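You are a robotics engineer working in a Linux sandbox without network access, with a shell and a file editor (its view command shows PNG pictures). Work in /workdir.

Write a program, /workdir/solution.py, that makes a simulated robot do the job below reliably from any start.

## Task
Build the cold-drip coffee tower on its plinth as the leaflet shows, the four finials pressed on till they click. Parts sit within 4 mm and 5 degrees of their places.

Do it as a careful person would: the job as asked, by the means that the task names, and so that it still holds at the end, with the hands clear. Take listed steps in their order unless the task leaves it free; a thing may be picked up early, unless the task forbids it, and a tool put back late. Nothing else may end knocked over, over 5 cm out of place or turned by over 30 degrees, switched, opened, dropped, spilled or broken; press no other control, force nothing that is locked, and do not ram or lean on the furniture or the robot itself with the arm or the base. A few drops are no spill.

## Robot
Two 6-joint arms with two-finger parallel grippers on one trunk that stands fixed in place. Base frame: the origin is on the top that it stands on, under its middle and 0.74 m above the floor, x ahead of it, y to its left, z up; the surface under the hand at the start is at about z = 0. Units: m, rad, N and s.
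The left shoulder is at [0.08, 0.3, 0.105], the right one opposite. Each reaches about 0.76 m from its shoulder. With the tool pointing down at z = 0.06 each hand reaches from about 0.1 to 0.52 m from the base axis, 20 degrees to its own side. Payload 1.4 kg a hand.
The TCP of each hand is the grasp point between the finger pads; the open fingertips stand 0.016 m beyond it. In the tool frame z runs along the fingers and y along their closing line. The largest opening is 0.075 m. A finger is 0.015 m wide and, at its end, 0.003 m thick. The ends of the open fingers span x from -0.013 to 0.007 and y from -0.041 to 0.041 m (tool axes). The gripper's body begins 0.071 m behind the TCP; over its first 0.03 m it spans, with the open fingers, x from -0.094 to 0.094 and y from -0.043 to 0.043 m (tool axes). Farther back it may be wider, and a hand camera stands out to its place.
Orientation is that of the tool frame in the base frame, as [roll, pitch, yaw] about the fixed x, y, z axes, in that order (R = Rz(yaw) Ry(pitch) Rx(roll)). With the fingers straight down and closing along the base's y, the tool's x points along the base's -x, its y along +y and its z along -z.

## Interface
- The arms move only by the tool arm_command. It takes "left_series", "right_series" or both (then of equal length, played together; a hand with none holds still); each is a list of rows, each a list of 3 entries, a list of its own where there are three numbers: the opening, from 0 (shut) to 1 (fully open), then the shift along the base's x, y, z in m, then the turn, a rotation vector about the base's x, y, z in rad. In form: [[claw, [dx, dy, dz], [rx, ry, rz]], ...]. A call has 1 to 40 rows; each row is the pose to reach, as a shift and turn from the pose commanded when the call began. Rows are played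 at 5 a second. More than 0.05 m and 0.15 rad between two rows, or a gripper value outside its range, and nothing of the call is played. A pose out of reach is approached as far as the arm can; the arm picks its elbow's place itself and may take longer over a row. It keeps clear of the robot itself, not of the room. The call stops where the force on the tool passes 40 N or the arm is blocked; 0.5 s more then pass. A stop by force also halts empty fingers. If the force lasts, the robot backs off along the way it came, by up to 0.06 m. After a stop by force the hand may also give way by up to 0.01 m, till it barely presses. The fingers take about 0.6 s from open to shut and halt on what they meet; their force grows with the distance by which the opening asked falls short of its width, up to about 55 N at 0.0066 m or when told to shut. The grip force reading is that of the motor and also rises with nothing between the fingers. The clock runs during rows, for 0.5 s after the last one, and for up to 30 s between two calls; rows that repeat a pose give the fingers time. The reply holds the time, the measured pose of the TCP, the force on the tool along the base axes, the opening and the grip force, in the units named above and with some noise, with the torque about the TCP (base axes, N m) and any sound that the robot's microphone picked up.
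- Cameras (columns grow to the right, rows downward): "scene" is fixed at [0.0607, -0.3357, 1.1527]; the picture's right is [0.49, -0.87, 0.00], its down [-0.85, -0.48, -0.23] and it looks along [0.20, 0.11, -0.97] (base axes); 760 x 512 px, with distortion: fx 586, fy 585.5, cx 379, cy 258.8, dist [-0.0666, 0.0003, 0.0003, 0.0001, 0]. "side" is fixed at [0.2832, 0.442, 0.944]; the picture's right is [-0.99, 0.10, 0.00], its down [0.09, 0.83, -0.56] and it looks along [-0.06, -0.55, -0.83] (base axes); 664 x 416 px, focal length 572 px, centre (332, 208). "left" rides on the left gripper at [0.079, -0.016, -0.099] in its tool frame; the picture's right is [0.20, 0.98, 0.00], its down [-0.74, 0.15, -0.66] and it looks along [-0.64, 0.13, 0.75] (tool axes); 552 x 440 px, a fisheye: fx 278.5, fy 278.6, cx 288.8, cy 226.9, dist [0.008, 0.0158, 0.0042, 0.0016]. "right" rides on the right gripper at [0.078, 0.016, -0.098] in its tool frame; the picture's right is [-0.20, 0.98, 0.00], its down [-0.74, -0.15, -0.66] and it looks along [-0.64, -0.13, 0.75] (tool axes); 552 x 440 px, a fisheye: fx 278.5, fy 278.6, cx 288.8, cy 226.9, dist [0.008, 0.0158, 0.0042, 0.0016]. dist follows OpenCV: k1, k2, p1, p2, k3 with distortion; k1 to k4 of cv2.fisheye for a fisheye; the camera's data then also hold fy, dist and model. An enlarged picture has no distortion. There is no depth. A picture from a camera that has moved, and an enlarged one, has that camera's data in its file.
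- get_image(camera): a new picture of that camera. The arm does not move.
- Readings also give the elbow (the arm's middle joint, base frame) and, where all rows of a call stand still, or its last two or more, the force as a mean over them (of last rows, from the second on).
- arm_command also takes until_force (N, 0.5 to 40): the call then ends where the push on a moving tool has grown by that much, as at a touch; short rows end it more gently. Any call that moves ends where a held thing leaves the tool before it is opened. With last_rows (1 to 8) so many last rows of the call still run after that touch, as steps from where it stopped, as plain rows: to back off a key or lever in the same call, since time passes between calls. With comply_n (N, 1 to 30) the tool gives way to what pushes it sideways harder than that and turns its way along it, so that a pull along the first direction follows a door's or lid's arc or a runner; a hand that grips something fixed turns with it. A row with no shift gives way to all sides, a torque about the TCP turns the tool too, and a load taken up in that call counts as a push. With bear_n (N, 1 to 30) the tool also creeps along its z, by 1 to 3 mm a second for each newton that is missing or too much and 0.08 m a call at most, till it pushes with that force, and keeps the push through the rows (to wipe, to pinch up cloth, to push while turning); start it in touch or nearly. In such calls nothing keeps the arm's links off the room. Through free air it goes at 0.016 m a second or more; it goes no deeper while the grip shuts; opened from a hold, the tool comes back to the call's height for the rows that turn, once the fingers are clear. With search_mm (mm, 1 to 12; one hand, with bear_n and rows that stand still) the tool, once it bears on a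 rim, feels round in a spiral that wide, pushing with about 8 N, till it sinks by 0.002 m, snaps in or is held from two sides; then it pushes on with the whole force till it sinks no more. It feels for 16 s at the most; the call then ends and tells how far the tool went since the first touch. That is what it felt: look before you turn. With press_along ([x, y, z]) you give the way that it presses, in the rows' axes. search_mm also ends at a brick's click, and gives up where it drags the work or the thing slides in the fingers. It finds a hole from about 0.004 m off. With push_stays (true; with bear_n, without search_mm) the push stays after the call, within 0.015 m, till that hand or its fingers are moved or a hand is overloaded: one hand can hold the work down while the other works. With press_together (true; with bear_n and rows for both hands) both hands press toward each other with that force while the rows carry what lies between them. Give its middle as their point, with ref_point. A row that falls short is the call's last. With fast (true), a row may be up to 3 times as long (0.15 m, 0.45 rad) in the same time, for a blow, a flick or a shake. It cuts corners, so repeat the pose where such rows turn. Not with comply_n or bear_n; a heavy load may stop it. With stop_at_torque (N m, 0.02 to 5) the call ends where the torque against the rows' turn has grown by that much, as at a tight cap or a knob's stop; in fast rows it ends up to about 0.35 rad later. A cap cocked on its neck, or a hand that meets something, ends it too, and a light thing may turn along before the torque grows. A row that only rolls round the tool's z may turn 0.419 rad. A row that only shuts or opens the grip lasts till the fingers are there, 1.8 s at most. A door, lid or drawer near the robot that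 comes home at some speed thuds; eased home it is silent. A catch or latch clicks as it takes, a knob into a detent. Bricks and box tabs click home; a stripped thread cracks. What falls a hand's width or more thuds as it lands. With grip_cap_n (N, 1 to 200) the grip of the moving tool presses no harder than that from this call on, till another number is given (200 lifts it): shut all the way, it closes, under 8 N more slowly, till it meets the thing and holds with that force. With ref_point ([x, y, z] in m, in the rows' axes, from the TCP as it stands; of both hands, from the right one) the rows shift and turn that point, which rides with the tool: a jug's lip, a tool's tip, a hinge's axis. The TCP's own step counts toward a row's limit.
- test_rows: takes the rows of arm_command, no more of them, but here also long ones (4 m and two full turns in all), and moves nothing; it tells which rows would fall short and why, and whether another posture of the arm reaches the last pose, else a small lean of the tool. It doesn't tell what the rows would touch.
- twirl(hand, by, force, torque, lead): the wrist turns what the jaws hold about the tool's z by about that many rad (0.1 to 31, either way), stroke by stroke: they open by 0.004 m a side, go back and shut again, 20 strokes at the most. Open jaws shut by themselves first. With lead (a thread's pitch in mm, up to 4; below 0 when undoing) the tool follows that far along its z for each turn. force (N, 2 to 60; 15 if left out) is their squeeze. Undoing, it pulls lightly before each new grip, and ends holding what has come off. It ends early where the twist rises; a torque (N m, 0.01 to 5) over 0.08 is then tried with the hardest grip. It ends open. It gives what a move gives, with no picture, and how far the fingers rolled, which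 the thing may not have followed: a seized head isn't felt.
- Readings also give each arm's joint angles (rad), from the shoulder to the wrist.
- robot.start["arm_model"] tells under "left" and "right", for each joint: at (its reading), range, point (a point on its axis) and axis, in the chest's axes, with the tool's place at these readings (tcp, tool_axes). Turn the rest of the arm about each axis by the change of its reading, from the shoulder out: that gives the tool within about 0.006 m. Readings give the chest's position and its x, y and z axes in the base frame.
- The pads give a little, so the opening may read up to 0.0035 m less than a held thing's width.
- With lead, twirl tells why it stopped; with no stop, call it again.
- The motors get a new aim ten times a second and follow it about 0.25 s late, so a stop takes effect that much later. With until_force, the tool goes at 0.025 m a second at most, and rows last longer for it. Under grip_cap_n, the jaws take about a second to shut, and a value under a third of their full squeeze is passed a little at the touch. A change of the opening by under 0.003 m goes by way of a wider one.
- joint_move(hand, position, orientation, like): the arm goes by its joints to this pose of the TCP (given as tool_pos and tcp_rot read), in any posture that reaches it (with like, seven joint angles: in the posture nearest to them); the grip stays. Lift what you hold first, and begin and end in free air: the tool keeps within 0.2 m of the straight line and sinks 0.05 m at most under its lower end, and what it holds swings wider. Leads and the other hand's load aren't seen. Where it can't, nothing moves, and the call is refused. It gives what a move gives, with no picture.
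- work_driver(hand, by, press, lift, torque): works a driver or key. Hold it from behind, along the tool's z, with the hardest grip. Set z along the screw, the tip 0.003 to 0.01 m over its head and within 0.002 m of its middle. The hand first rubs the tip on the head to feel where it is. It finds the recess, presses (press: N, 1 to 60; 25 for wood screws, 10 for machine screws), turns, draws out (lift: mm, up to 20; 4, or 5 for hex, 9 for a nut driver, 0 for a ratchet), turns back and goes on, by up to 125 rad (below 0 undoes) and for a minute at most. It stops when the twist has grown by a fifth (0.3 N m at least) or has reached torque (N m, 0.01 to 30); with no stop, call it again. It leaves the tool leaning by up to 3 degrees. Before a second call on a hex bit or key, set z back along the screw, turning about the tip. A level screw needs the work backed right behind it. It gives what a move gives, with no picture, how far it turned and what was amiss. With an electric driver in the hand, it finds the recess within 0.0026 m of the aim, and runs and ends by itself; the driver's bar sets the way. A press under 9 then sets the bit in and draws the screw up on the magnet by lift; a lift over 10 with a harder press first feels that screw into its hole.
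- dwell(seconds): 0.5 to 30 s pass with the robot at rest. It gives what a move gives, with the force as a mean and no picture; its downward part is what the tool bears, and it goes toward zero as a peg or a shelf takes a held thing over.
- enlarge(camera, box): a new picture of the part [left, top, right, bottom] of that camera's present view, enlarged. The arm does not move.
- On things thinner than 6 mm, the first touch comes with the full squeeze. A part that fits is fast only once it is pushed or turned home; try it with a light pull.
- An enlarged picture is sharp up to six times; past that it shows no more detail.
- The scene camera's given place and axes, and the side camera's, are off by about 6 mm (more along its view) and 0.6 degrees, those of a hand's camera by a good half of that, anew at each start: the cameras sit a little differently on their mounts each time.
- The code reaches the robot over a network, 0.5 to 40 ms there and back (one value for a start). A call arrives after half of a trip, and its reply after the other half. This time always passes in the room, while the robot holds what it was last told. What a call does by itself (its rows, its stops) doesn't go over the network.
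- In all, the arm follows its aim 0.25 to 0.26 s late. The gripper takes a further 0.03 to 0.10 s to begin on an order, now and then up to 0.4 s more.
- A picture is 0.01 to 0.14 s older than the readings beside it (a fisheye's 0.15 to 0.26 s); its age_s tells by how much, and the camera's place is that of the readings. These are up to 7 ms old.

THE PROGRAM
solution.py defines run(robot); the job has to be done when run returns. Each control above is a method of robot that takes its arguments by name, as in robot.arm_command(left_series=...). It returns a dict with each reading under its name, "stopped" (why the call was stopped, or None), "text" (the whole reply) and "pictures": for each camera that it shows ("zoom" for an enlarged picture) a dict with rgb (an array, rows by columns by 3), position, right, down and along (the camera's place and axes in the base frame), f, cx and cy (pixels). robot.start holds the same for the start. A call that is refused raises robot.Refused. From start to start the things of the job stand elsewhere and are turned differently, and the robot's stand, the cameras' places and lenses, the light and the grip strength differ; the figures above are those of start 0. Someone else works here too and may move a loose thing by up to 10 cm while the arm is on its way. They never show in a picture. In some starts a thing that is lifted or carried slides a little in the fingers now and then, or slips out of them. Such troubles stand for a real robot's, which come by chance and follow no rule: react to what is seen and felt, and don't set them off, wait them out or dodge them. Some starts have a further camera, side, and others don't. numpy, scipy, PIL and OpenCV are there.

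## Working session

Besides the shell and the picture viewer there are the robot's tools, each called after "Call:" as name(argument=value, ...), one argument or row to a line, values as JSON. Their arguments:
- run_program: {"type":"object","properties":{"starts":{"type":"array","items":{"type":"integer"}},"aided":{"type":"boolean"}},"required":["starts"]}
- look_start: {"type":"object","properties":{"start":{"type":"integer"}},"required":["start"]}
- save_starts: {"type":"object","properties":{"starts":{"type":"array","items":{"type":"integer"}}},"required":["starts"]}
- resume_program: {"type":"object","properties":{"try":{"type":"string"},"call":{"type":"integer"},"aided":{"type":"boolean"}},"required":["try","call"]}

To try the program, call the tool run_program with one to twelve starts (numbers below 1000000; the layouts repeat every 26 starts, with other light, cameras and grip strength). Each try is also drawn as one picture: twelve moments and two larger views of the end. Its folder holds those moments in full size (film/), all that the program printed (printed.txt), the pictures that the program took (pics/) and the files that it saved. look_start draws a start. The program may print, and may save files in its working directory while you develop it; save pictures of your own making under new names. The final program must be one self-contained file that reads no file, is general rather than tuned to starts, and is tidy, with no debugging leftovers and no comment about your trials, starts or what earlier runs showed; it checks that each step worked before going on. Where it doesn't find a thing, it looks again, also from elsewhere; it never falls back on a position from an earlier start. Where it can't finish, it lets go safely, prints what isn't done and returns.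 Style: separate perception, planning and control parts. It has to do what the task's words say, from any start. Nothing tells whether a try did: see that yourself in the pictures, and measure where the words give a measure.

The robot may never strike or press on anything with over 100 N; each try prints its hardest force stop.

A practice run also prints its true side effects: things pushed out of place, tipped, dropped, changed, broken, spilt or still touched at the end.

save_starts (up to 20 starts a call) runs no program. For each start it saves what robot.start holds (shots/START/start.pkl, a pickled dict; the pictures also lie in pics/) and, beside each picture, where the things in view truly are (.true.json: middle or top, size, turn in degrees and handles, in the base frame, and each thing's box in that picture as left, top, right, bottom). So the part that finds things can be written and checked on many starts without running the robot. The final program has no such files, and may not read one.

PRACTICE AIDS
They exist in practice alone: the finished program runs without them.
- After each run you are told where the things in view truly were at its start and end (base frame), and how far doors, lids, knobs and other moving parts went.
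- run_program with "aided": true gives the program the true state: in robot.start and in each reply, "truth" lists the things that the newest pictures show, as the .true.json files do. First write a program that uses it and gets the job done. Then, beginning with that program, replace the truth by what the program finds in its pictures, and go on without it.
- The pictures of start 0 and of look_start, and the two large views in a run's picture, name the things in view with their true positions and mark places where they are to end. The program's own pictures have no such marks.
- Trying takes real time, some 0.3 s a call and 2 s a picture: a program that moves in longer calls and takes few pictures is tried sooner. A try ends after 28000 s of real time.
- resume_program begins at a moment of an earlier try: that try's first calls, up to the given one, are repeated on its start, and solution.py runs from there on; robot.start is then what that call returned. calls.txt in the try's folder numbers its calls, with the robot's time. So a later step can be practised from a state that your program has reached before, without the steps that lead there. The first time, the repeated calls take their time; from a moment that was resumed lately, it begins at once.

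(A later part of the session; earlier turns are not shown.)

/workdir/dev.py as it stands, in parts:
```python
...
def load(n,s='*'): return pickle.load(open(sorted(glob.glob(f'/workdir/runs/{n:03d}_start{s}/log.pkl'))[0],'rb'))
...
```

Call:
run_program(
  starts=[0,1,2,3,5,12],
  aided=true,
)

```text
start 0: the program ran to its end; ended at 797 s after 572 calls; force stops 0; side effects: dt post0 is still touched; picture: runs/012_start0/film.png
truly, at the start (base frame, m): wooden leg middle [0.359, 0.138, 0.062], turned -83.0 degrees; brass post middle [0.412, 0.144, 0.058], turned -83.0 degrees; wooden leg middle [0.365, 0.087, 0.062], turned -83.0 degrees; brass post middle [0.419, 0.093, 0.058], turned -83.0 degrees; wooden leg middle [0.371, 0.035, 0.062], turned -83.0 degrees; brass post middle [0.425, 0.041, 0.058], turned -83.0 degrees; wooden leg middle [0.377, -0.017, 0.062], turned -83.0 degrees; brass post middle [0.431, -0.01, 0.058], turned -83.0 degrees; tower shelf middle [0.206, -0.035, 0.005], turned -8.0 degrees; tower shelf middle [0.198, 0.122, 0.005], turned -42.0 degrees; carafe middle [0.234, -0.358, 0.031], turned -11.0 degrees; narrow coffee cylinder middle [0.154, -0.384, 0.033], turned 79.0 degrees; wide water flask middle [0.421, -0.206, 0.036], turned -157.0 degrees; drip filter middle [0.052, -0.458, 0.03], turned 19.0 degrees; valve needle middle [0.41, -0.065, 0.057], turned -83.0 degrees; flask lid middle [0.396, -0.654, 0.012], turned 8.0 degrees
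truly, at the end (base frame, m): wooden leg middle [0.245, -0.158, 0.072], turned -160.0 degrees; brass post middle [0.238, -0.157, 0.19], turned -121.0 degrees; wooden leg middle [0.281, -0.158, 0.072], turned -101.0 degrees; brass post middle [0.281, -0.158, 0.163], turned -100.0 degrees; wooden leg middle [0.245, -0.262, 0.072], turned -151.0 degrees; brass post middle [0.245, -0.262, 0.163], turned -120.0 degrees; wooden leg middle [0.281, -0.262, 0.072], turned -142.0 degrees; brass post middle [0.281, -0.262, 0.163], turned -109.0 degrees; tower shelf middle [0.263, -0.21, 0.109], turned 90.0 degrees; tower shelf middle [0.198, 0.122, 0.005], turned -42.0 degrees; carafe middle [0.263, -0.209, 0.051], turned 20.0 degrees; narrow coffee cylinder middle [0.263, -0.209, 0.131], turned 180.0 degrees; wide water flask middle [0.421, -0.206, 0.036], turned -157.0 degrees; drip filter middle [0.263, -0.209, 0.148], turned -170.0 degrees; valve needle middle [0.409, -0.066, 0.057], turned -83.0 degrees; flask lid middle [0.396, -0.654, 0.012], turned 8.0 degrees
12 ['572 MISHAP the brass post does not go in']

start 1: the program ran to its end; ended at 1536 s after 1039 calls; force stops 0; side effects: none; picture: runs/012_start1/film.png
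truly, at the start (base frame, m): wooden leg middle [0.428, 0.352, 0.062], turned -104.0 degrees; brass post middle [0.481, 0.34, 0.058], turned -104.0 degrees; wooden leg middle [0.416, 0.302, 0.062], turned -104.0 degrees; brass post middle [0.469, 0.289, 0.058], turned -104.0 degrees; wooden leg middle [0.404, 0.251, 0.062], turned -104.0 degrees; brass post middle [0.456, 0.239, 0.058], turned -104.0 degrees; wooden leg middle [0.391, 0.201, 0.062], turned -104.0 degrees; brass post middle [0.444, 0.188, 0.058], turned -104.0 degrees; tower shelf middle [0.146, 0.175, 0.005], turned -165.0 degrees; tower shelf middle [0.265, 0.31, 0.005], turned 81.0 degrees; carafe middle [0.428, -0.315, 0.031], turned 108.0 degrees; narrow coffee cylinder middle [0.443, -0.473, 0.033], turned 111.0 degrees; wide water flask middle [0.136, -0.145, 0.036], turned 43.0 degrees; drip filter middle [0.219, -0.483, 0.03], turned 68.0 degrees; valve needle middle [0.405, 0.144, 0.057], turned -104.0 degrees; flask lid middle [0.331, -0.379, 0.012], turned -16.0 degrees
truly, at the end (base frame, m): wooden leg middle [0.245, 0.042, 0.072], turned -110.0 degrees; brass post middle [0.281, 0.042, 0.163], turned -160.0 degrees; wooden leg middle [0.281, 0.042, 0.072], turned -150.0 degrees; brass post middle [0.245, -0.062, 0.163], turned -129.0 degrees; wooden leg middle [0.245, -0.062, 0.072], turned -110.0 degrees; brass post middle [0.245, 0.042, 0.163], turned -120.0 degrees; wooden leg middle [0.281, -0.062, 0.072], turned -149.0 degrees; brass post middle [0.281, -0.062, 0.163], turned -150.0 degrees; tower shelf middle [0.263, -0.009, 0.109], turned 90.0 degrees; tower shelf middle [0.263, -0.01, 0.197], turned -90.0 degrees; carafe middle [0.263, -0.011, 0.051], turned 168.0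 degrees; narrow coffee cylinder middle [0.263, -0.01, 0.131], turned -168.0 degrees; wide water flask middle [0.262, -0.01, 0.222], turned 63.0 degrees; drip filter middle [0.263, -0.008, 0.147], turned 178.0 degrees; valve needle middle [0.262, -0.011, 0.239], turned -139.0 degrees; flask lid middle [0.263, -0.01, 0.264], turned 54.0 degrees
21 []

start 2: the program ran to its end; ended at 645 s after 485 calls; force stops 0; side effects: none; picture: runs/012_start2/film.png
truly, at the start (base frame, m): wooden leg middle [0.343, 0.058, 0.062], turned -72.0 degrees; brass post middle [0.395, 0.074, 0.058], turned -72.0 degrees; wooden leg middle [0.359, 0.008, 0.062], turned -72.0 degrees; brass post middle [0.411, 0.025, 0.058], turned -72.0 degrees; wooden leg middle [0.375, -0.041, 0.062], turned -72.0 degrees; brass post middle [0.426, -0.025, 0.058], turned -72.0 degrees; wooden leg middle [0.391, -0.091, 0.062], turned -72.0 degrees; brass post middle [0.442, -0.074, 0.058], turned -72.0 degrees; tower shelf middle [0.049, -0.164, 0.005], turned 0.0 degrees; tower shelf middle [0.134, 0.001, 0.005], turned -25.0 degrees; carafe middle [0.271, -0.618, 0.031], turned -177.0 degrees; narrow coffee cylinder middle [0.166, -0.607, 0.033], turned -97.0 degrees; wide water flask middle [0.144, -0.454, 0.036], turned 4.0 degrees; drip filter middle [0.443, -0.282, 0.03], turned 18.0 degrees; valve needle middle [0.432, -0.132, 0.057], turned -72.0 degrees; flask lid middle [0.218, -0.731, 0.012], turned -141.0 degrees
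truly, at the end (base frame, m): wooden leg middle [0.245, -0.258, 0.072], turned -130.0 degrees; brass post middle [0.245, -0.259, 0.163], turned -110.0 degrees; wooden leg middle [0.281, -0.258, 0.072], turned -100.0 degrees; brass post middle [0.282, -0.258, 0.163], turned -109.0 degrees; wooden leg middle [0.245, -0.362, 0.072], turned -110.0 degrees; brass post middle [0.245, -0.361, 0.163], turned -129.0 degrees; wooden leg middle [0.281, -0.362, 0.072], turned -125.0 degrees; brass post middle [0.281, -0.362, 0.163], turned -120.0 degrees; tower shelf middle [0.049, -0.164, 0.005], turned 0.0 degrees; tower shelf middle [0.263, -0.31, 0.109], turned -90.0 degrees; carafe middle [0.263, -0.31, 0.051], turned -117.0 degrees; narrow coffee cylinder middle [0.263, -0.31, 0.131], turned -27.0 degrees; wide water flask middle [0.144, -0.454, 0.036], turned 4.0 degrees; drip filter middle [0.265, -0.31, 0.148], turned 39.0 degrees; valve needle middle [0.432, -0.132, 0.057], turned -72.0 degrees; flask lid middle [0.218, -0.731, 0.012], turned -141.0 degrees
13 ["480 MISHAP stopped in row 35 (right hand): the arm was blocked (arm near the robot's body); the comm", '484 Traceback (most recent call last):\n  File "solution.py", line 1932, in run\n    b.build()\n    ~~~']

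start 3: the program ran to its end; ended at 75 s after 51 calls; force stops 0; side effects: dt carafe is still touched; picture: runs/012_start3/film.png
truly, at the start (base frame, m): wooden leg middle [0.245, 0.446, 0.062], turned -101.0 degrees; brass post middle [0.298, 0.435, 0.058], turned -101.0 degrees; wooden leg middle [0.236, 0.395, 0.062], turned -101.0 degrees; brass post middle [0.289, 0.384, 0.058], turned -101.0 degrees; wooden leg middle [0.226, 0.344, 0.062], turned -101.0 degrees; brass post middle [0.279, 0.333, 0.058], turned -101.0 degrees; wooden leg middle [0.216, 0.293, 0.062], turned -101.0 degrees; brass post middle [0.269, 0.282, 0.058], turned -101.0 degrees; tower shelf middle [0.4, 0.386, 0.005], turned 100.0 degrees; tower shelf middle [0.112, 0.452, 0.005], turned 99.0 degrees; carafe middle [0.097, 0.043, 0.031], turned 104.0 degrees; narrow coffee cylinder middle [0.385, -0.017, 0.033], turned -168.0 degrees; wide water flask middle [0.118, -0.056, 0.036], turned 127.0 degrees; drip filter middle [0.173, -0.174, 0.03], turned 143.0 degrees; valve needle middle [0.232, 0.236, 0.057], turned -101.0 degrees; flask lid middle [0.333, -0.166, 0.012], turned 27.0 degrees
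truly, at the end (base frame, m): wooden leg middle [0.245, 0.446, 0.062], turned -101.0 degrees; brass post middle [0.298, 0.435, 0.058], turned -101.0 degrees; wooden leg middle [0.236, 0.395, 0.062], turned -101.0 degrees; brass post middle [0.289, 0.384, 0.058], turned -101.0 degrees; wooden leg middle [0.226, 0.344, 0.062], turned -101.0 degrees; brass post middle [0.279, 0.333, 0.058], turned -101.0 degrees; wooden leg middle [0.216, 0.293, 0.062], turned -101.0 degrees; brass post middle [0.269, 0.282, 0.058], turned -101.0 degrees; tower shelf middle [0.4, 0.386, 0.005], turned 100.0 degrees; tower shelf middle [0.112, 0.452, 0.005], turned 99.0 degrees; carafe middle [0.097, 0.043, 0.031], turned 104.0 degrees; narrow coffee cylinder middle [0.385, -0.017, 0.033], turned -168.0 degrees; wide water flask middle [0.118, -0.056, 0.036], turned 127.0 degrees; drip filter middle [0.173, -0.174, 0.03], turned 143.0 degrees; valve needle middle [0.232, 0.236, 0.057], turned -101.0 degrees; flask lid middle [0.333, -0.166, 0.012], turned 27.0 degrees
1 ['51 MISHAP the carafe is not seen in the fingers']

start 5: the program ran to its end; ended at 95 s after 57 calls; force stops 0; side effects: dt carafe is still touched; picture: runs/012_start5/film.png
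truly, at the start (base frame, m): wooden leg middle [0.344, 0.299, 0.062], turned -92.0 degrees; brass post middle [0.398, 0.296, 0.058], turned -92.0 degrees; wooden leg middle [0.342, 0.247, 0.062], turned -92.0 degrees; brass post middle [0.396, 0.244, 0.058], turned -92.0 degrees; wooden leg middle [0.34, 0.195, 0.062], turned -92.0 degrees; brass post middle [0.393, 0.192, 0.058], turned -92.0 degrees; wooden leg middle [0.337, 0.143, 0.062], turned -92.0 degrees; brass post middle [0.391, 0.141, 0.058], turned -92.0 degrees; tower shelf middle [0.402, -0.08, 0.005], turned 20.0 degrees; tower shelf middle [0.191, 0.257, 0.005], turned 53.0 degrees; carafe middle [0.588, -0.329, 0.031], turned -24.0 degrees; narrow coffee cylinder middle [0.131, -0.066, 0.033], turned 38.0 degrees; wide water flask middle [0.369, -0.368, 0.036], turned -97.0 degrees; drip filter middle [0.259, -0.523, 0.03], turned -67.0 degrees; valve needle middle [0.362, 0.09, 0.057], turned -92.0 degrees; flask lid middle [0.169, -0.248, 0.012], turned 86.0 degrees
truly, at the end (base frame, m): wooden leg middle [0.344, 0.299, 0.062], turned -92.0 degrees; brass post middle [0.398, 0.296, 0.058], turned -92.0 degrees; wooden leg middle [0.342, 0.247, 0.062], turned -92.0 degrees; brass post middle [0.396, 0.244, 0.058], turned -92.0 degrees; wooden leg middle [0.34, 0.195, 0.062], turned -92.0 degrees; brass post middle [0.393, 0.192, 0.058], turned -92.0 degrees; wooden leg middle [0.337, 0.143, 0.062], turned -92.0 degrees; brass post middle [0.391, 0.141, 0.058], turned -92.0 degrees; tower shelf middle [0.402, -0.08, 0.005], turned 20.0 degrees; tower shelf middle [0.191, 0.257, 0.005], turned 53.0 degrees; carafe middle [0.587, -0.328, 0.031], turned -24.0 degrees; narrow coffee cylinder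 middle [0.131, -0.066, 0.033], turned 38.0 degrees; wide water flask middle [0.369, -0.368, 0.036], turned -97.0 degrees; drip filter middle [0.259, -0.523, 0.03], turned -67.0 degrees; valve needle middle [0.362, 0.09, 0.057], turned -92.0 degrees; flask lid middle [0.169, -0.248, 0.012], turned 86.0 degrees
1 ['57 MISHAP the carafe is not seen in the fingers']

start 12: the program ran to its end; ended at 335 s after 208 calls; force stops 0; side effects: dt carafe is still touched; picture: runs/012_start12/film.png
truly, at the start (base frame, m): wooden leg middle [0.304, -0.005, 0.062], turned -91.0 degrees; brass post middle [0.358, -0.005, 0.058], turned -91.0 degrees; wooden leg middle [0.304, -0.057, 0.062], turned -91.0 degrees; brass post middle [0.358, -0.057, 0.058], turned -91.0 degrees; wooden leg middle [0.303, -0.109, 0.062], turned -91.0 degrees; brass post middle [0.357, -0.109, 0.058], turned -91.0 degrees; wooden leg middle [0.302, -0.161, 0.062], turned -91.0 degrees; brass post middle [0.356, -0.161, 0.058], turned -91.0 degrees; tower shelf middle [0.142, -0.107, 0.005], turned -76.0 degrees; tower shelf middle [0.572, -0.124, 0.005], turned -136.0 degrees; carafe middle [0.154, -0.322, 0.031], turned 1.0 degrees; narrow coffee cylinder middle [0.445, -0.507, 0.033], turned 27.0 degrees; wide water flask middle [0.301, -0.553, 0.036], turned 70.0 degrees; drip filter middle [0.364, -0.715, 0.03], turned 137.0 degrees; valve needle middle [0.329, -0.213, 0.057], turned -91.0 degrees; flask lid middle [0.13, -0.739, 0.012], turned 10.0 degrees
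truly, at the end (base frame, m): wooden leg middle [0.304, -0.005, 0.062], turned -91.0 degrees; brass post middle [0.358, -0.005, 0.058], turned -91.0 degrees; wooden leg middle [0.304, -0.057, 0.062], turned -91.0 degrees; brass post middle [0.358, -0.057, 0.058], turned -91.0 degrees; wooden leg middle [0.303, -0.109, 0.062], turned -91.0 degrees; brass post middle [0.357, -0.109, 0.058], turned -91.0 degrees; wooden leg middle [0.302, -0.161, 0.062], turned -91.0 degrees; brass post middle [0.356, -0.161, 0.058], turned -91.0 degrees; tower shelf middle [0.142, -0.107, 0.005], turned -76.0 degrees; tower shelf middle [0.572, -0.124, 0.005], turned -136.0 degrees; carafe middle [0.264, -0.417, 0.078], turned -58.0 degrees; narrow coffee cylinder middle [0.445, -0.507, 0.033], turned 27.0 degrees; wide water flask middle [0.301, -0.553, 0.036], turned 70.0 degrees; drip filter middle [0.364, -0.715, 0.03], turned 137.0 degrees; valve needle middle [0.329, -0.213, 0.057], turned -91.0 degrees; flask lid middle [0.13, -0.739, 0.012], turned 10.0 degrees
1 ['208 MISHAP the carafe does not go in']
```

```bash
cd /workdir; grep -v "see \|settle" runs/012_start1/notes.txt | cut -c1-220
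```

```text
23 survey 1.7 {'water flask': 1, 'drip filter': 1}
28 survey 0.0 {}
28 STEP carafe right 1.0 8 0.057 False
52   grip carafe 0.0565 28.1
65   before belief-truth held [1.2 0.  1.8] support [nan nan nan]
66   entered -3.3 [ -0.3   0.5   3.3  12.9 -11.2  12.6]
79   before belief-truth held [ 1.7 -0.2  2.1] support [nan nan nan]
80   entered -3.4 [  0.8   1.1   3.4  13.9 -12.5   5.5]
92   before belief-truth held [ 0.7 -0.3  1.8] support [nan nan nan]
93   entered -3.3 [  0.7   1.1   3.3  17.7 -15.   -9.1]
103   before belief-truth held [ 1.3 -1.5  2.4] support [nan nan nan]
104   entered -3.1 [  1.3   1.7   3.1  17.4 -14.9 -15. ]
116   before belief-truth held [ 0.8 -1.7  1.9] support [nan nan nan]
117   entered -3.5 [  0.5   0.6   3.5  17.2 -16.2 -16. ]
130   before belief-truth held [ 1.  -0.7  2.2] support [nan nan nan]
131   entered -3.4 [  0.5   0.8   3.4   9.1 -10.4  -4.4]
144   before belief-truth held [ 1.9 -1.4  1.8] support [nan nan nan]
145   entered -3.6 [  0.1   0.7   3.6  11.8 -16.6  55.1]
146   down [ 1.1  1.1 -1.7  1.2 -4.5 11.8] [1.2, 2.0, 3.4]
152   placed [True, None] [ 0.  -1.1  2. ] 0.3
153 STEP wooden leg left 0.94 16 0.017 False
177   grip wooden leg 0.0155 57.6
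196   before belief-truth held [ 0.7 -2.2 -1.3] support [nan nan nan]
197   entered -2.1 [  1.1  -1.    2.1 -11.9 -13.5  -4.6]
205   before belief-truth held [ 1.5 -2.4 -1.1] support [nan nan nan]
206   entered -2.7 [  0.8  -1.    2.7 -11.6 -16.3  -9.7]
217   before belief-truth held [ 0.9 -2.1 -1.6] support [nan nan nan]
218   entered -3.2 [  0.4  -0.9   3.2 -13.2 -12.4  -2.5]
230   before belief-truth held [ 0.9 -2.1 -1.4] support [nan nan nan]
231   entered -2.5 [  0.9  -0.7   2.5 -16.2  -1.3  21.8]
243   before belief-truth held [ 2.2 -2.2 -0.9] support [nan nan nan]
244   entered -2.5 [  0.5  -1.    2.5 -22.8 -17.5 -11.9]
257   before belief-truth held [ 1.5 -1.4 -1. ] support [nan nan nan]
258   entered -1.2 [  1.2  -2.6   1.2 -18.2  -6.7  -5.7]
271   before belief-truth held [ 1.8 -2.2 -1.8] support [nan nan nan]
272   entered -6.6 [ -1.1  -1.    6.6 -32.3 -15.2  -0.5]
273   down [ 0.7 -0.4  0.8 -6.1 -1.8 -1.5] [2.5, -2.5, 3.3]
279   placed [True, True] [-0.9  0.1  0.2] 0.3
280 STEP wooden leg left 0.99 24 0.017 False
289   grip wooden leg 0.0155 58.1
302   before belief-truth held [ 1.1 -0.4 -0.4] support [nan nan nan]
303   entered -3.6 [  0.9  -0.9   3.6 -12.8  -4.6 -43.5]
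316   before belief-truth held [ 0.2 -0.8 -0.1] support [nan nan nan]
317   entered -3.9 [   0.6   -0.6    3.9   -8.    -1.2 -102.8]
325   before belief-truth held [-0.4 -0.3 -0.2] support [nan nan nan]
326   entered -5.5 [  1.   -0.6   5.5 -14.4  -3.3 -50.2]
327   down [ 0.4 -0.2 -0.1 -1.8  1.8  1. ] [0.8, -3.0, 2.3]
333   placed [True, True] [-0.4 -0.8  1.2] 0.4
334 STEP wooden leg left 0.99 24 0.017 False
343   grip wooden leg 0.0155 57.7
356   before belief-truth held [ 1.9 -1.9 -0.9] support [nan nan nan]
357   entered -6.1 [  0.7  -0.3   6.1 -26.  -15.1  15.6]
358   down [ 0.4  0.2  0.9 -2.4 -0.4  0.3] [0.7, -1.5, 2.7]
364   placed [True, True] [-0.8 -0.5  0.3] 0.3
365 STEP wooden leg left 1.0 16 0.017 False
376   grip wooden leg 0.0155 57.7
389   before belief-truth held [ 0.9 -1.8 -0.1] support [nan nan nan]
390   entered -6.3 [  0.8  -0.3   6.3 -19.2 -12.9 -31. ]
391   down [ 0.8  0.3 -0.4  0.6 -1.5 -0. ] [0.7, -1.6, 2.9]
397   placed [True, True] [-1.  -0.7  2.4] 0.3
398 STEP shelf left 0.79 16 0.058 False
408   grip shelf 0.057 57.3
424   before belief-truth held [ 2.  -1.9 -0.6] support [ 1.7 -1.4 -0.5]
425   entered -4.9 [  0.7  -0.8   6.8 -31.9 -12.    6. ]
426   down [ 0.6  0.1  0.2 -7.  -5.3 -2.6] [3.8, -1.3, 3.9]
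432   placed [True, True] [-0.3  0.3 -0.2] 0.4
433 STEP coffee cylinder right 0.99 24 0.048 False
447   grip coffee cylinder 0.0473 27.7
466   before belief-truth held [ 1.  -0.7  0.3] support [ 2.1 -1.  -0.1]
467   entered -7.0 [  1.4   2.2   7.   28.6 -31.   -1.3]
468   down [ 0.1 -0.5 -0.9 -3.9  0.4  0.5] [1.7, 1.2, 3.2]
474   placed [True, True] [-0.4 -0.2  0.6] 0.6
475 STEP drip filter right 1.0 24 0.012 False
484   grip drip filter 0.0107 57.7
498   before belief-truth held [ 1.6 -1.2  0.3] support [ 1.2 -0.8  0.3]
499   entered -7.0 [ -0.3  -0.3   7.   29.3 -22.9  -9.8]
500   down [-0.3 -0.6  0.5 -2.7  0.  -4.9] [1.3, 2.2, 3.9]
506   placed [True, False] [-0.7  0.2 -0.2] 0.9
507 STEP brass post left 0.99 30 0.014 False
519   grip brass post 0.0125 57.9
532   before belief-truth held [ 1.8 -1.4 -0.7] support [ 0.9 -1.3 -0. ]
533   entered -7.2 [  0.1  -0.9   7.2 -23.5 -14.2   1.5]
534   down [-0.4  1.  -0.1  2.3  1.1 -0.5] [2.6, -3.1, 3.0]
540   placed [True, True] [-0.  -0.3  0.5] 0.3
541 STEP brass post left 0.99 36 0.014 False
552   grip brass post 0.0125 57.7
566   before belief-truth held [ 2.  -1.  -0.3] support [ 0.6 -1.2  1.3]
567   entered -6.4 [ -0.3  -0.3   6.4 -33.  -15.5 -21.7]
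568   down [-0.6  0.7  1.6 -3.  -0.5 -6.3] [0.5, -5.0, 3.2]
574   placed [True, True] [ 0.9 -0.4 -0.4] 0.2
575 STEP brass post left 1.0 30 0.014 False
587   grip brass post 0.0125 58.4
600   before belief-truth held [ 2.  -0.4 -0.4] support [ 1.2 -0.8  1.2]
601   entered -6.4 [  0.4  -0.5   6.4 -33.1 -27.1  -0.5]
602   down [ 0.1  0.4  1.3 -0.4 -1.5 -0.4] [0.9, -1.3, 1.5]
608   placed [True, True] [-0.1 -0.7 -0.6] 0.3
609 STEP brass post left 0.98 36 0.014 False
618   grip brass post 0.0125 58.1
636   before belief-truth held [ 1.2 -1.4 -0.7] support [ 0.8 -0.7  1.1]
637   entered -8.9 [  0.   -0.5   8.9 -43.4 -21.2 -21. ]
638   down [-0.4  0.6  1.1  1.   5.2 -1.3] [0.4, -1.9, 1.4]
644   placed [True, True] [ 0.7 -1.  -0.2] 0.2
645 STEP shelf left 0.76 30 0.058 False
655   grip shelf 0.057 58.2
671   before belief-truth held [ 2.3 -0.8  0.1] support [ 1.8 -1.5  0.4]
672   entered -6.9 [  1.4  -1.3   9.5 -42.1 -23.6   2.5]
673   down [-0.6  0.9  0.1 -1.2  5.7  1.5] [1.6, -2.7, 2.6]
679   placed [True, True] [-0.6 -1.1  1.2] 0.3
680 STEP finial right 1.0 30 0.019 False
695   grip finial 0.0177 58.7
709   before belief-truth held [-48.5 315.1 214.5] support [ 1.3 -1.9  0.3]
710   entered 1.7 [-3.1 -2.8 -1.7  4.6 11.9 -7.9]
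721   before belief-truth held [-48.6 314.7 216.8] support [ 1.  -2.2  0.5]
722   entered 2.5 [-2.3 -1.8 -2.5  1.6  7.9 -4.4]
731   before belief-truth held [-49.5 314.5 216.4] support [ 0.7 -2.3  0.9]
732   entered 2.2 [-2.2 -2.6 -2.2 -0.1  3.8 -7.8]
739   before belief-truth held [-48.6 315.1 215.4] support [ 0.2 -2.8  1. ]
740   entered 1.9 [ -2.8  -2.   -1.9  -0.9  11.9 -10.1]
748   before belief-truth held [-50.4 312.8 215.9] support [ 0.2 -2.9  1.3]
749   entered -6.6 [  0.3   0.6   6.6  26.9 -19.4  -8.1]
750   down [-0.5 -0.3 -2.  -7.2  8.3 -0.4] [0.5, 1.2, 4.9]
752   press 6 [ 1.   1.7 -1.1] [-1.  0.  2.  7.  0. -1.] [0.0, 0.2, 7.7] []
753   press 10 [ 1.9  2.7 -1. ] [ 0.  2. -2. 15.  3. -0.] [-0.6, -0.6, 9.1] []
754   press 14 [ 1.8  3.2 -0.6] [-1.  4. -2. 17.  2. -4.] [-1.4, 0.7, 14.1] []
755   press 18 [3.1 3.6 0.1] [ 3.  6. -3. 23.  6. -1.] [-0.7, 0.0, 17.3] []
756   press 22 [3.4 4.8 3.6] [ 1.  9.  6. 23.  5. -2.] [-0.1, 0.2, 20.1] []
757   press 26 [3.1 4.8 5.8] [ 1. 15.  6. 24.  7. -3.] [-1.0, 0.3, 21.8] []
758   press 30 [2.9 5.2 6.3] [ 1. 15.  8. 23. 10. -3.] [-0.5, 1.0, 25.7] []
759   press 34 [3.1 5.3 6.9] [ 3. 13. 12. 21. 12. -1.] [-0.3, -0.9, 27.6] []
766   placed [True, None] [-0.7 -0.7  1.5] 0.8
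767 STEP finial right 0.99 30 0.019 False
777   grip finial 0.0177 58.4
792   before belief-truth held [-84.7 314.5 217.8] support [ 0.1 -2.2  1.4]
793   entered -8.7 [ -0.1   0.5   8.7  29.1 -27.7  18.6]
794   down [ 1.   1.5 -0.2  0.4  0.4 -0.1] [0.7, 0.8, 5.3]
796   press 6 [0.5 2.4 0.2] [-1.  2.  0.  2.  2. -1.] [-0.4, 0.1, 4.6] []
797   press 10 [0.6 2.7 0.6] [-1.  3.  1.  3.  2. -2.] [-0.2, 0.0, 7.5] []
798   press 14 [1.  3.  0.7] [ 2.  6. -3.  9.  5. -2.] [0.0, -0.1, 13.5] []
799   press 18 [1.5 4.1 1.7] [-0.  6.  1. 11.  3. -4.] [-0.6, 0.2, 16.2] []
800   press 22 [1.7 4.6 4.4] [ 1. 11.  4. 12.  5. -5.] [-0.2, 1.2, 19.7] []
801   press 26 [2.3 4.7 6.9] [ 3. 12. 12.  9.  6. -6.] [-1.0, -1.2, 20.8] []
802   press 30 [2.  5.1 7.2] [ 2. 14. 11. 11.  8. -5.] [-0.4, 1.0, 25.8] []
803   press 34 [2.2 5.  7.6] [ 3. 15. 11. 12.  7. -5.] [0.0, -0.4, 28.5] []
810   placed [True, None] [-0.8 -0.4  0.5] 0.6
811 STEP finial right 0.99 30 0.019 False
820   grip finial 0.0173 57.7
841   before belief-truth held [-49.3 418.  215.9] support [ 1.2 -2.5  0.7]
842   entered -6.4 [ -0.7  -1.3   6.4  39.6 -19.4 -12.1]
843   down [ 0.4 -1.3 -0.1 -3.4 -1.9 -0.8] [1.1, 2.2, 3.4]
845   press 6 [ 1.1 -1.5  0.4] [ 4.  7. -6.  6.  4. -1.] [-0.5, 0.0, 4.6] []
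846   press 10 [ 0.7 -0.8  0.8] [ 2.  7. -5.  7.  5. -4.] [0.4, 0.9, 9.4] []
847   press 14 [ 1.3 -0.3  1.6] [ 4.  7. -3.  9.  8. -2.] [0.0, 0.4, 11.9] []
848   press 18 [1.4 1.  2.7] [ 1.  8. -2. 14.  6. -5.] [-1.7, -2.1, 14.5] []
849   press 22 [1.9 1.9 4.9] [ 3. 10.  3. 15.  9. -4.] [-0.3, -0.8, 20.2] []
850   press 26 [1.2 1.6 8.9] [ 3. 22. -2. 20. 12. -3.] [-1.3, -1.5, 19.5] []
851   press 30 [0.9 1.9 9.9] [ 3. 23.  2. 18. 13. -5.] [-1.3, -0.3, 24.6] []
852   press 34 [ 0.9  2.2 10.5] [ 3. 22.  5. 17. 14. -5.] [-1.1, -0.7, 29.1] []
859   placed [True, None] [-0.3 -0.8  0.4] 1.2
860 STEP finial left 0.97 30 0.019 False
873   grip finial 0.0175 57.8
887   before belief-truth held [-85.1 419.2 215.6] support [ 1.2 -1.9  1.2]
888   entered -9.3 [  0.7  -1.    9.3 -36.4 -30.8 -28.7]
889   down [-0.5  0.6 -0.1  5.4  5.5 -4.5] [1.3, -1.8, 3.0]
891   press 6 [ 1.1 -1.3  1.3] [-2.  3. -1. 12.  0. -1.] [-0.7, 0.9, 5.8] [('heard', 'snap')]
892   press 10 [ 1.6 -1.6  1.7] [-4.  4. -1. 14. -2. -3.] [0.0, 0.7, 6.5] []
893   press 14 [ 1.5 -2.   2. ] [-2.  5. -2. 17. -1. -2.] [-0.7, 0.0, 12.2] []
894   press 18 [ 2.1 -3.4  2.6] [-1.  6. -2. 22. -0. -1.] [0.7, 0.0, 16.3] []
895   press 22 [ 2.  -3.2  5.9] [-4. 14.  0. 23. -4. -2.] [-0.4, 0.0, 19.1] []
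896   press 26 [ 2.1 -3.9  8. ] [-2. 16.  5. 23. -3. -1.] [-0.2, 0.6, 21.3] []
897   press 30 [ 2.9 -3.5  8.4] [-6. 16.  7. 23. -5. -2.] [0.7, 0.5, 24.7] []
898   press 34 [ 2.4 -3.7  8.6] [-2. 17.  6. 23. -2. -2.] [0.2, -0.6, 28.2] []
905   placed [True, None] [-0.8 -0.2  0.1] 1.3
906 STEP water flask left 1.0 36 0.057 False
915   grip water flask 0.0565 28.1
934   before belief-truth held [ 1.3 -1.1  1.1] support [ 1.6 -1.5  0.6]
935   entered -0.1 [  2.   -2.1   0.1 -48.4 -18.7  -0.3]
948   before belief-truth held [ 1.1 -1.   0.9] support [ 1.2 -1.3  0.6]
949   entered -8.6 [  0.   -1.1   8.6 -50.9 -26.7  -4.4]
950   down [ 0.1  0.1 -0.5  2.8  5.4  1.4] [1.6, -2.7, 5.4]
956   placed [True, True] [-0.6 -0.1  0.9] 0.7
957 STEP valve needle left 1.0 48 0.008 False
966   grip valve needle 0.0067 57.8
988   before belief-truth held [ 2.4 -1.1  0.3] support [ 1.3 -1.5  1.1]
989   entered -11.4 [  0.7  -0.1  11.4 -61.4 -39.1  -8.7]
990   down [-0.5  0.2  1.5 -1.9  1.1 -3.7] [0.0, -1.4, 1.4]
996   placed [True, True] [-0.4 -1.   0.3] 0.2
997 STEP lid right 0.99 42 0.022 False
1009   grip lid 0.0208 58.4
1028   before belief-truth held [ 1.4 -1.2  1.2] support [ 1.4 -1.5  1.5]
1029   entered -7.4 [  0.5   1.5   7.4  54.4 -35.6   0.7]
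1030   down [-1.2 -1.3  0.8 -2.6 -0.3  1.9] [1.9, 0.7, 3.1]
1036   placed [True, None] [ 1.7  1.2 -0.7] 0.3
```

View /workdir/runs/012_start1/film.png

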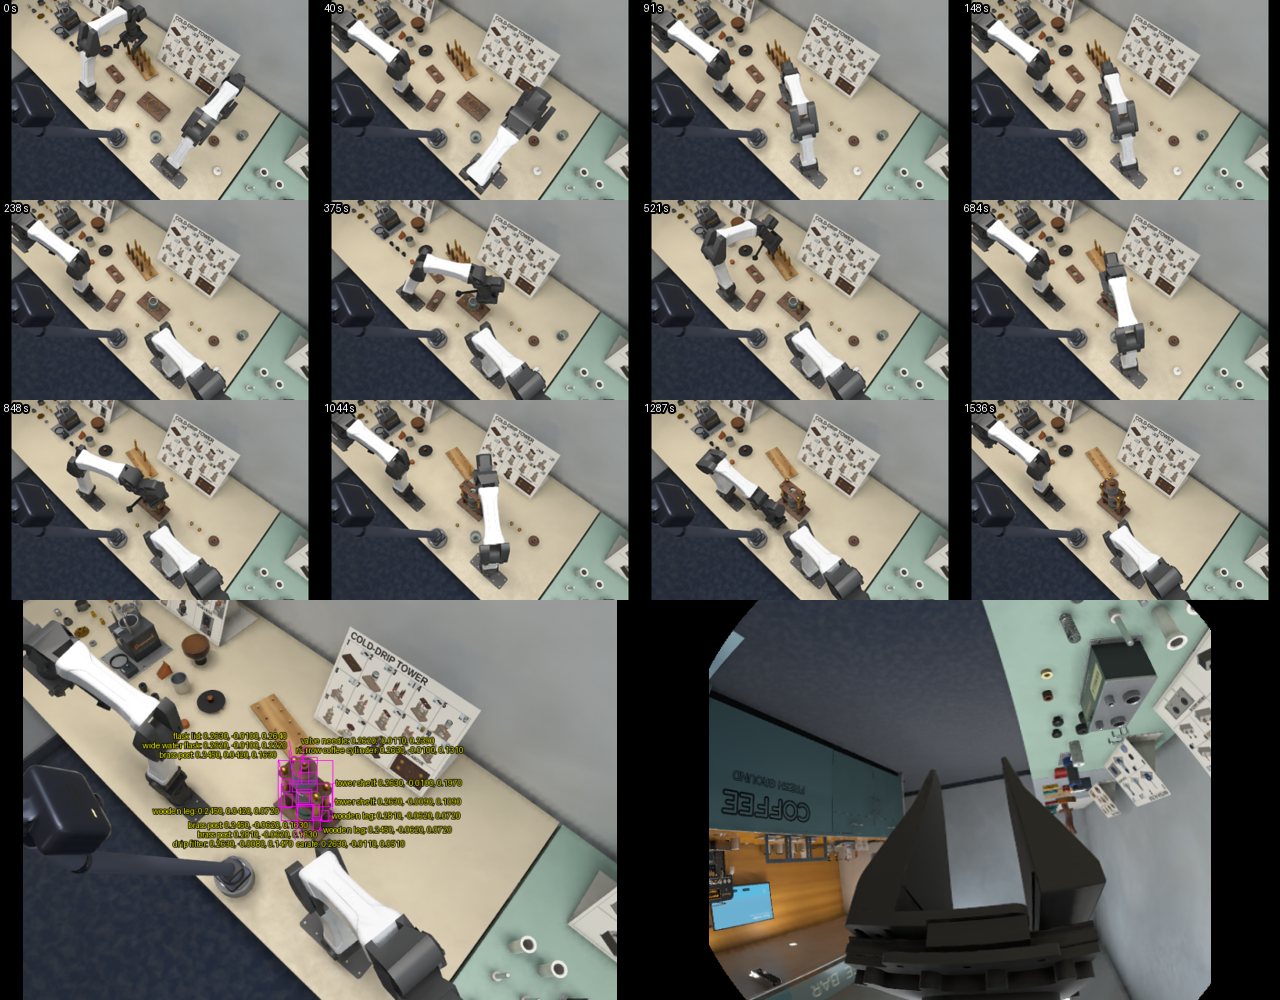

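```bash
cd /workdir; ls -la --time-style=full-iso runs/012_start1 | head -12; ls -la --time-style=full-iso runs/012_start*/notes.txt; cat rv.py; python3 - <<'E'
import pickle
for s in (0,1,2,3,5,12):
    L=pickle.load(open(f'runs/012_start{s}/log.pkl','rb'))['log']
    print(s,[(i,c['r']['heard']) for i,c in enumerate(L) if c['r'].get('heard')])
    if s==1:
        print(L[890]['r']['text'][:1200]); print(L[890]['r'].keys())
        for t in L[-1]['r']['truth']: print(t)
E
```

```text
total 50240
drwxr-xr-x  4 agent agent     4096 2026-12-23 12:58:53.169639144 +0000 .
drwxr-xr-x 27 agent agent     4096 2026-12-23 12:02:18.441791598 +0000 ..
-rw-r--r--  1 agent agent    23563 1970-01-01 00:00:00.000000000 +0000 calls.txt
drwxr-xr-x  2 agent agent     4096 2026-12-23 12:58:53.073639148 +0000 film
-rw-r--r--  1 agent agent  1469721 1970-01-01 00:00:00.000000000 +0000 film.png
-rw-r--r--  1 agent agent  2241057 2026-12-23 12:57:38.749642486 +0000 fits.pkl
-rw-r--r--  1 agent agent 38385535 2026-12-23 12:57:38.693642489 +0000 log.pkl
-rw-r--r--  1 agent agent    59333 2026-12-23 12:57:38.762045115 +0000 notes.txt
drwxr-xr-x  2 agent agent    36864 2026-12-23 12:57:33.112144140 +0000 pics
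-rw-r--r--  1 agent agent        6 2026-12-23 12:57:38.762045115 +0000 printed.txt
-rw-r--r--  1 agent agent    96673 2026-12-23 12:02:18.450135615 +0000 solution.py
-rw-r--r-- 1 agent agent 33231 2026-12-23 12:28:24.975962393 +0000 runs/012_start0/notes.txt
-rw-r--r-- 1 agent agent 59333 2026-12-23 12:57:38.762045115 +0000 runs/012_start1/notes.txt
-rw-r--r-- 1 agent agent 10060 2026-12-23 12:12:20.751140688 +0000 runs/012_start12/notes.txt
-rw-r--r-- 1 agent agent 26460 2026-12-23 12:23:51.719293998 +0000 runs/012_start2/notes.txt
-rw-r--r-- 1 agent agent   871 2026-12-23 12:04:23.437029847 +0000 runs/012_start3/notes.txt
-rw-r--r-- 1 agent agent  1072 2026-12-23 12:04:40.539440009 +0000 runs/012_start5/notes.txt
from dev import *
def getrun(n,s):
    L=load(n,s);F=pickle.load(open(f'/workdir/runs/{n:03d}_start{s}/fits.pkl','rb'));return L,F
def viewof(L,i):
    p=dict(list(L['log'][i]['r']['pictures'].values())[0])
    if p['rgb'].ndim<3: p['rgb']=cv2.imdecode(p['rgb'],1)
    return View(p)
KINDS={k.name:k for k in (PLINTH,RACK,LEG,POST,SHELF,CARAFE,CYLINDER,FLASK,FILTER,NEEDLE,LID,FINIAL,LEAFLET)}
def occ_of(f):
    o=placed(hand_shape(f['opening']),inverse(f['mount'])) if f['mount'] is not None else []
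    for n,p in f['others']: o+=placed(KINDS[n].shape,p)
    return o
def show(L,F,calls,out,cols=3,s=1,over=True):
    ims=[]
    for f in F['fits']:
        if f['call']+1 in calls:
            v=viewof(L,f['call']);im=cv2.resize(v.rgb,None,fx=s,fy=s,interpolation=cv2.INTER_CUBIC)
            if over: im=draw(v,KINDS[f['kind']].shape,f['pose'],occ_of(f) if not f['riders'] else (),im,s=s)
            cv2.putText(im,'%d %s %.2f'%(f['call']+1,f['kind'],f['q']),(5,20),0,.6,(0,0,255),2);ims.append(cv2.resize(im,(int(552*s),int(440*s))))
    while len(ims)%cols: ims.append(ims[0]*0)
    cv2.imwrite(out,np.vstack([np.hstack(ims[i:i+cols]) for i in range(0,len(ims),cols)])[...,::-1])
0 []
1 [(749, 'snap'), (792, 'snap'), (842, 'snap'), (890, 'snap')]
clock: 1309.7
left_tool_pos: [0.2485, 0.0524, 0.225]
left_tcp_rot: [3.107, 0.529, 2.62]
left_force: [-0.7, 0.9, 5.8]
left_torque: [0.01, -0.01, -0.02]
left_grip_width: 0.0175
left_finger_force: 58.3
left_joint angles: [1.005, -0.065, 0.0, 1.518, 1.225, 1.84, 0.429]
left_elbow: [0.061, 0.2979, 0.368]
right_tool_pos: [0.0307, -0.5195, 0.3238]
right_tcp_rot: [-3.139, 0.702, 1.424]
right_force: [1.1, 0.0, -0.5]
right_torque: [0.03, 0.01, 0.02]
right_grip_width: 0.0312
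right_finger_force: 0.0
right_joint angles: [-1.695, -0.36, 0.0, 1.354, 1.445, 1.588, 0.017]
right_elbow: [0.0692, -0.2278, 0.352]
left joints allow a turn about the tool's z of: [2.618, -1.571]
chest position: [0.0001, 0.0001, 0.105]
chest axes: [[1.0, 0.0, 0.0], [0.0, 1.0, 0.0], [0.0, 0.0, 1.0]]
heard: snap
dict_keys(['stopped', 'text', 'clock', 'left_tool_pos', 'left_tcp_rot', 'left_force', 'left_torque', 'left_grip_width', 'left_finger_force', 'left_joint angles', 'left_elbow', 'right_tool_pos', 'right_tcp_rot', 'right_force', 'right_torque', 'right_grip_width', 'right_finger_force', 'right_joint angles', 'right_elbow', "left joints allow a turn about the tool's z of", 'chest position', 'chest axes', 'heard', 'truth', 'pictures'])
{'name': 'wooden leg', 'centre': [0.245, 0.042, 0.072], 'size': [0.017, 0.017, 0.105], 'yaw': -110.0, 'tilt': 0, 'foot_top_z': [0.02, 0.125]}
{'name': 'brass post', 'centre': [0.281, 0.042, 0.163], 'size': [0.014, 0.014, 0.098], 'yaw': -160.0, 'tilt': 0, 'foot_top_z': [0.114, 0.212]}
{'name': 'wooden leg', 'centre': [0.281, 0.042, 0.072], 'size': [0.017, 0.017, 0.105], 'yaw': -150.0, 'tilt': 0, 'foot_top_z': [0.02, 0.125]}
{'name': 'brass post', 'centre': [0.245, -0.062, 0.163], 'size': [0.014, 0.014, 0.098], 'yaw': -129.0, 'tilt': 0, 'foot_top_z': [0.114, 0.212]}
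{'name': 'wooden leg', 'centre': [0.245, -0.062, 0.072], 'size': [0.017, 0.017, 0.105], 'yaw': -110.0, 'tilt': 0, 'foot_top_z': [0.02, 0.125]}
{'name': 'brass post', 'centre': [0.245, 0.042, 0.163], 'size': [0.014, 0.014, 0.098], 'yaw': -120.0, 'tilt': 0, 'foot_top_z': [0.114, 0.212]}
{'name': 'wooden leg', 'centre': [0.281, -0.062, 0.072], 'size': [0.017, 0.017, 0.105], 'yaw': -149.0, 'tilt': 0, 'foot_top_z': [0.02, 0.125]}
{'name': 'brass post', 'centre': [0.281, -0.062, 0.163], 'size': [0.014, 0.014, 0.098], 'yaw': -150.0, 'tilt': 0, 'foot_top_z': [0.114, 0.212]}
{'name': 'tower shelf', 'centre': [0.263, -0.009, 0.109], 'size': [0.132, 0.058, 0.01], 'yaw': 90.0, 'tilt': 0, 'foot_top_z': [0.104, 0.114]}
{'name': 'tower shelf', 'centre': [0.263, -0.01, 0.197], 'size': [0.132, 0.058, 0.01], 'yaw': -90.0, 'tilt': 0, 'foot_top_z': [0.192, 0.202]}
{'name': 'carafe', 'centre': [0.263, -0.011, 0.051], 'size': [0.057, 0.057, 0.062], 'yaw': 168.0, 'tilt': 0, 'foot_top_z': [0.02, 0.082]}
{'name': 'narrow coffee cylinder', 'centre': [0.263, -0.01, 0.131], 'size': [0.048, 0.048, 0.066], 'yaw': -168.0, 'tilt': 0, 'foot_top_z': [0.098, 0.164]}
{'name': 'wide water flask', 'centre': [0.262, -0.01, 0.222], 'size': [0.057, 0.057, 0.072], 'yaw': 63.0, 'tilt': 0, 'foot_top_z': [0.186, 0.258]}
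{'name': 'drip filter', 'centre': [0.263, -0.008, 0.147], 'size': [0.039, 0.039, 0.06], 'yaw': 178.0, 'tilt': 0, 'foot_top_z': [0.118, 0.177]}
{'name': 'valve needle', 'centre': [0.262, -0.011, 0.239], 'size': [0.018, 0.018, 0.094], 'yaw': -139.0, 'tilt': 0, 'foot_top_z': [0.192, 0.286]}
{'name': 'flask lid', 'centre': [0.263, -0.01, 0.264], 'size': [0.058, 0.058, 0.024], 'yaw': 54.0, 'tilt': 0, 'foot_top_z': [0.252, 0.276]}
2 []
3 []
5 []
12 []
```

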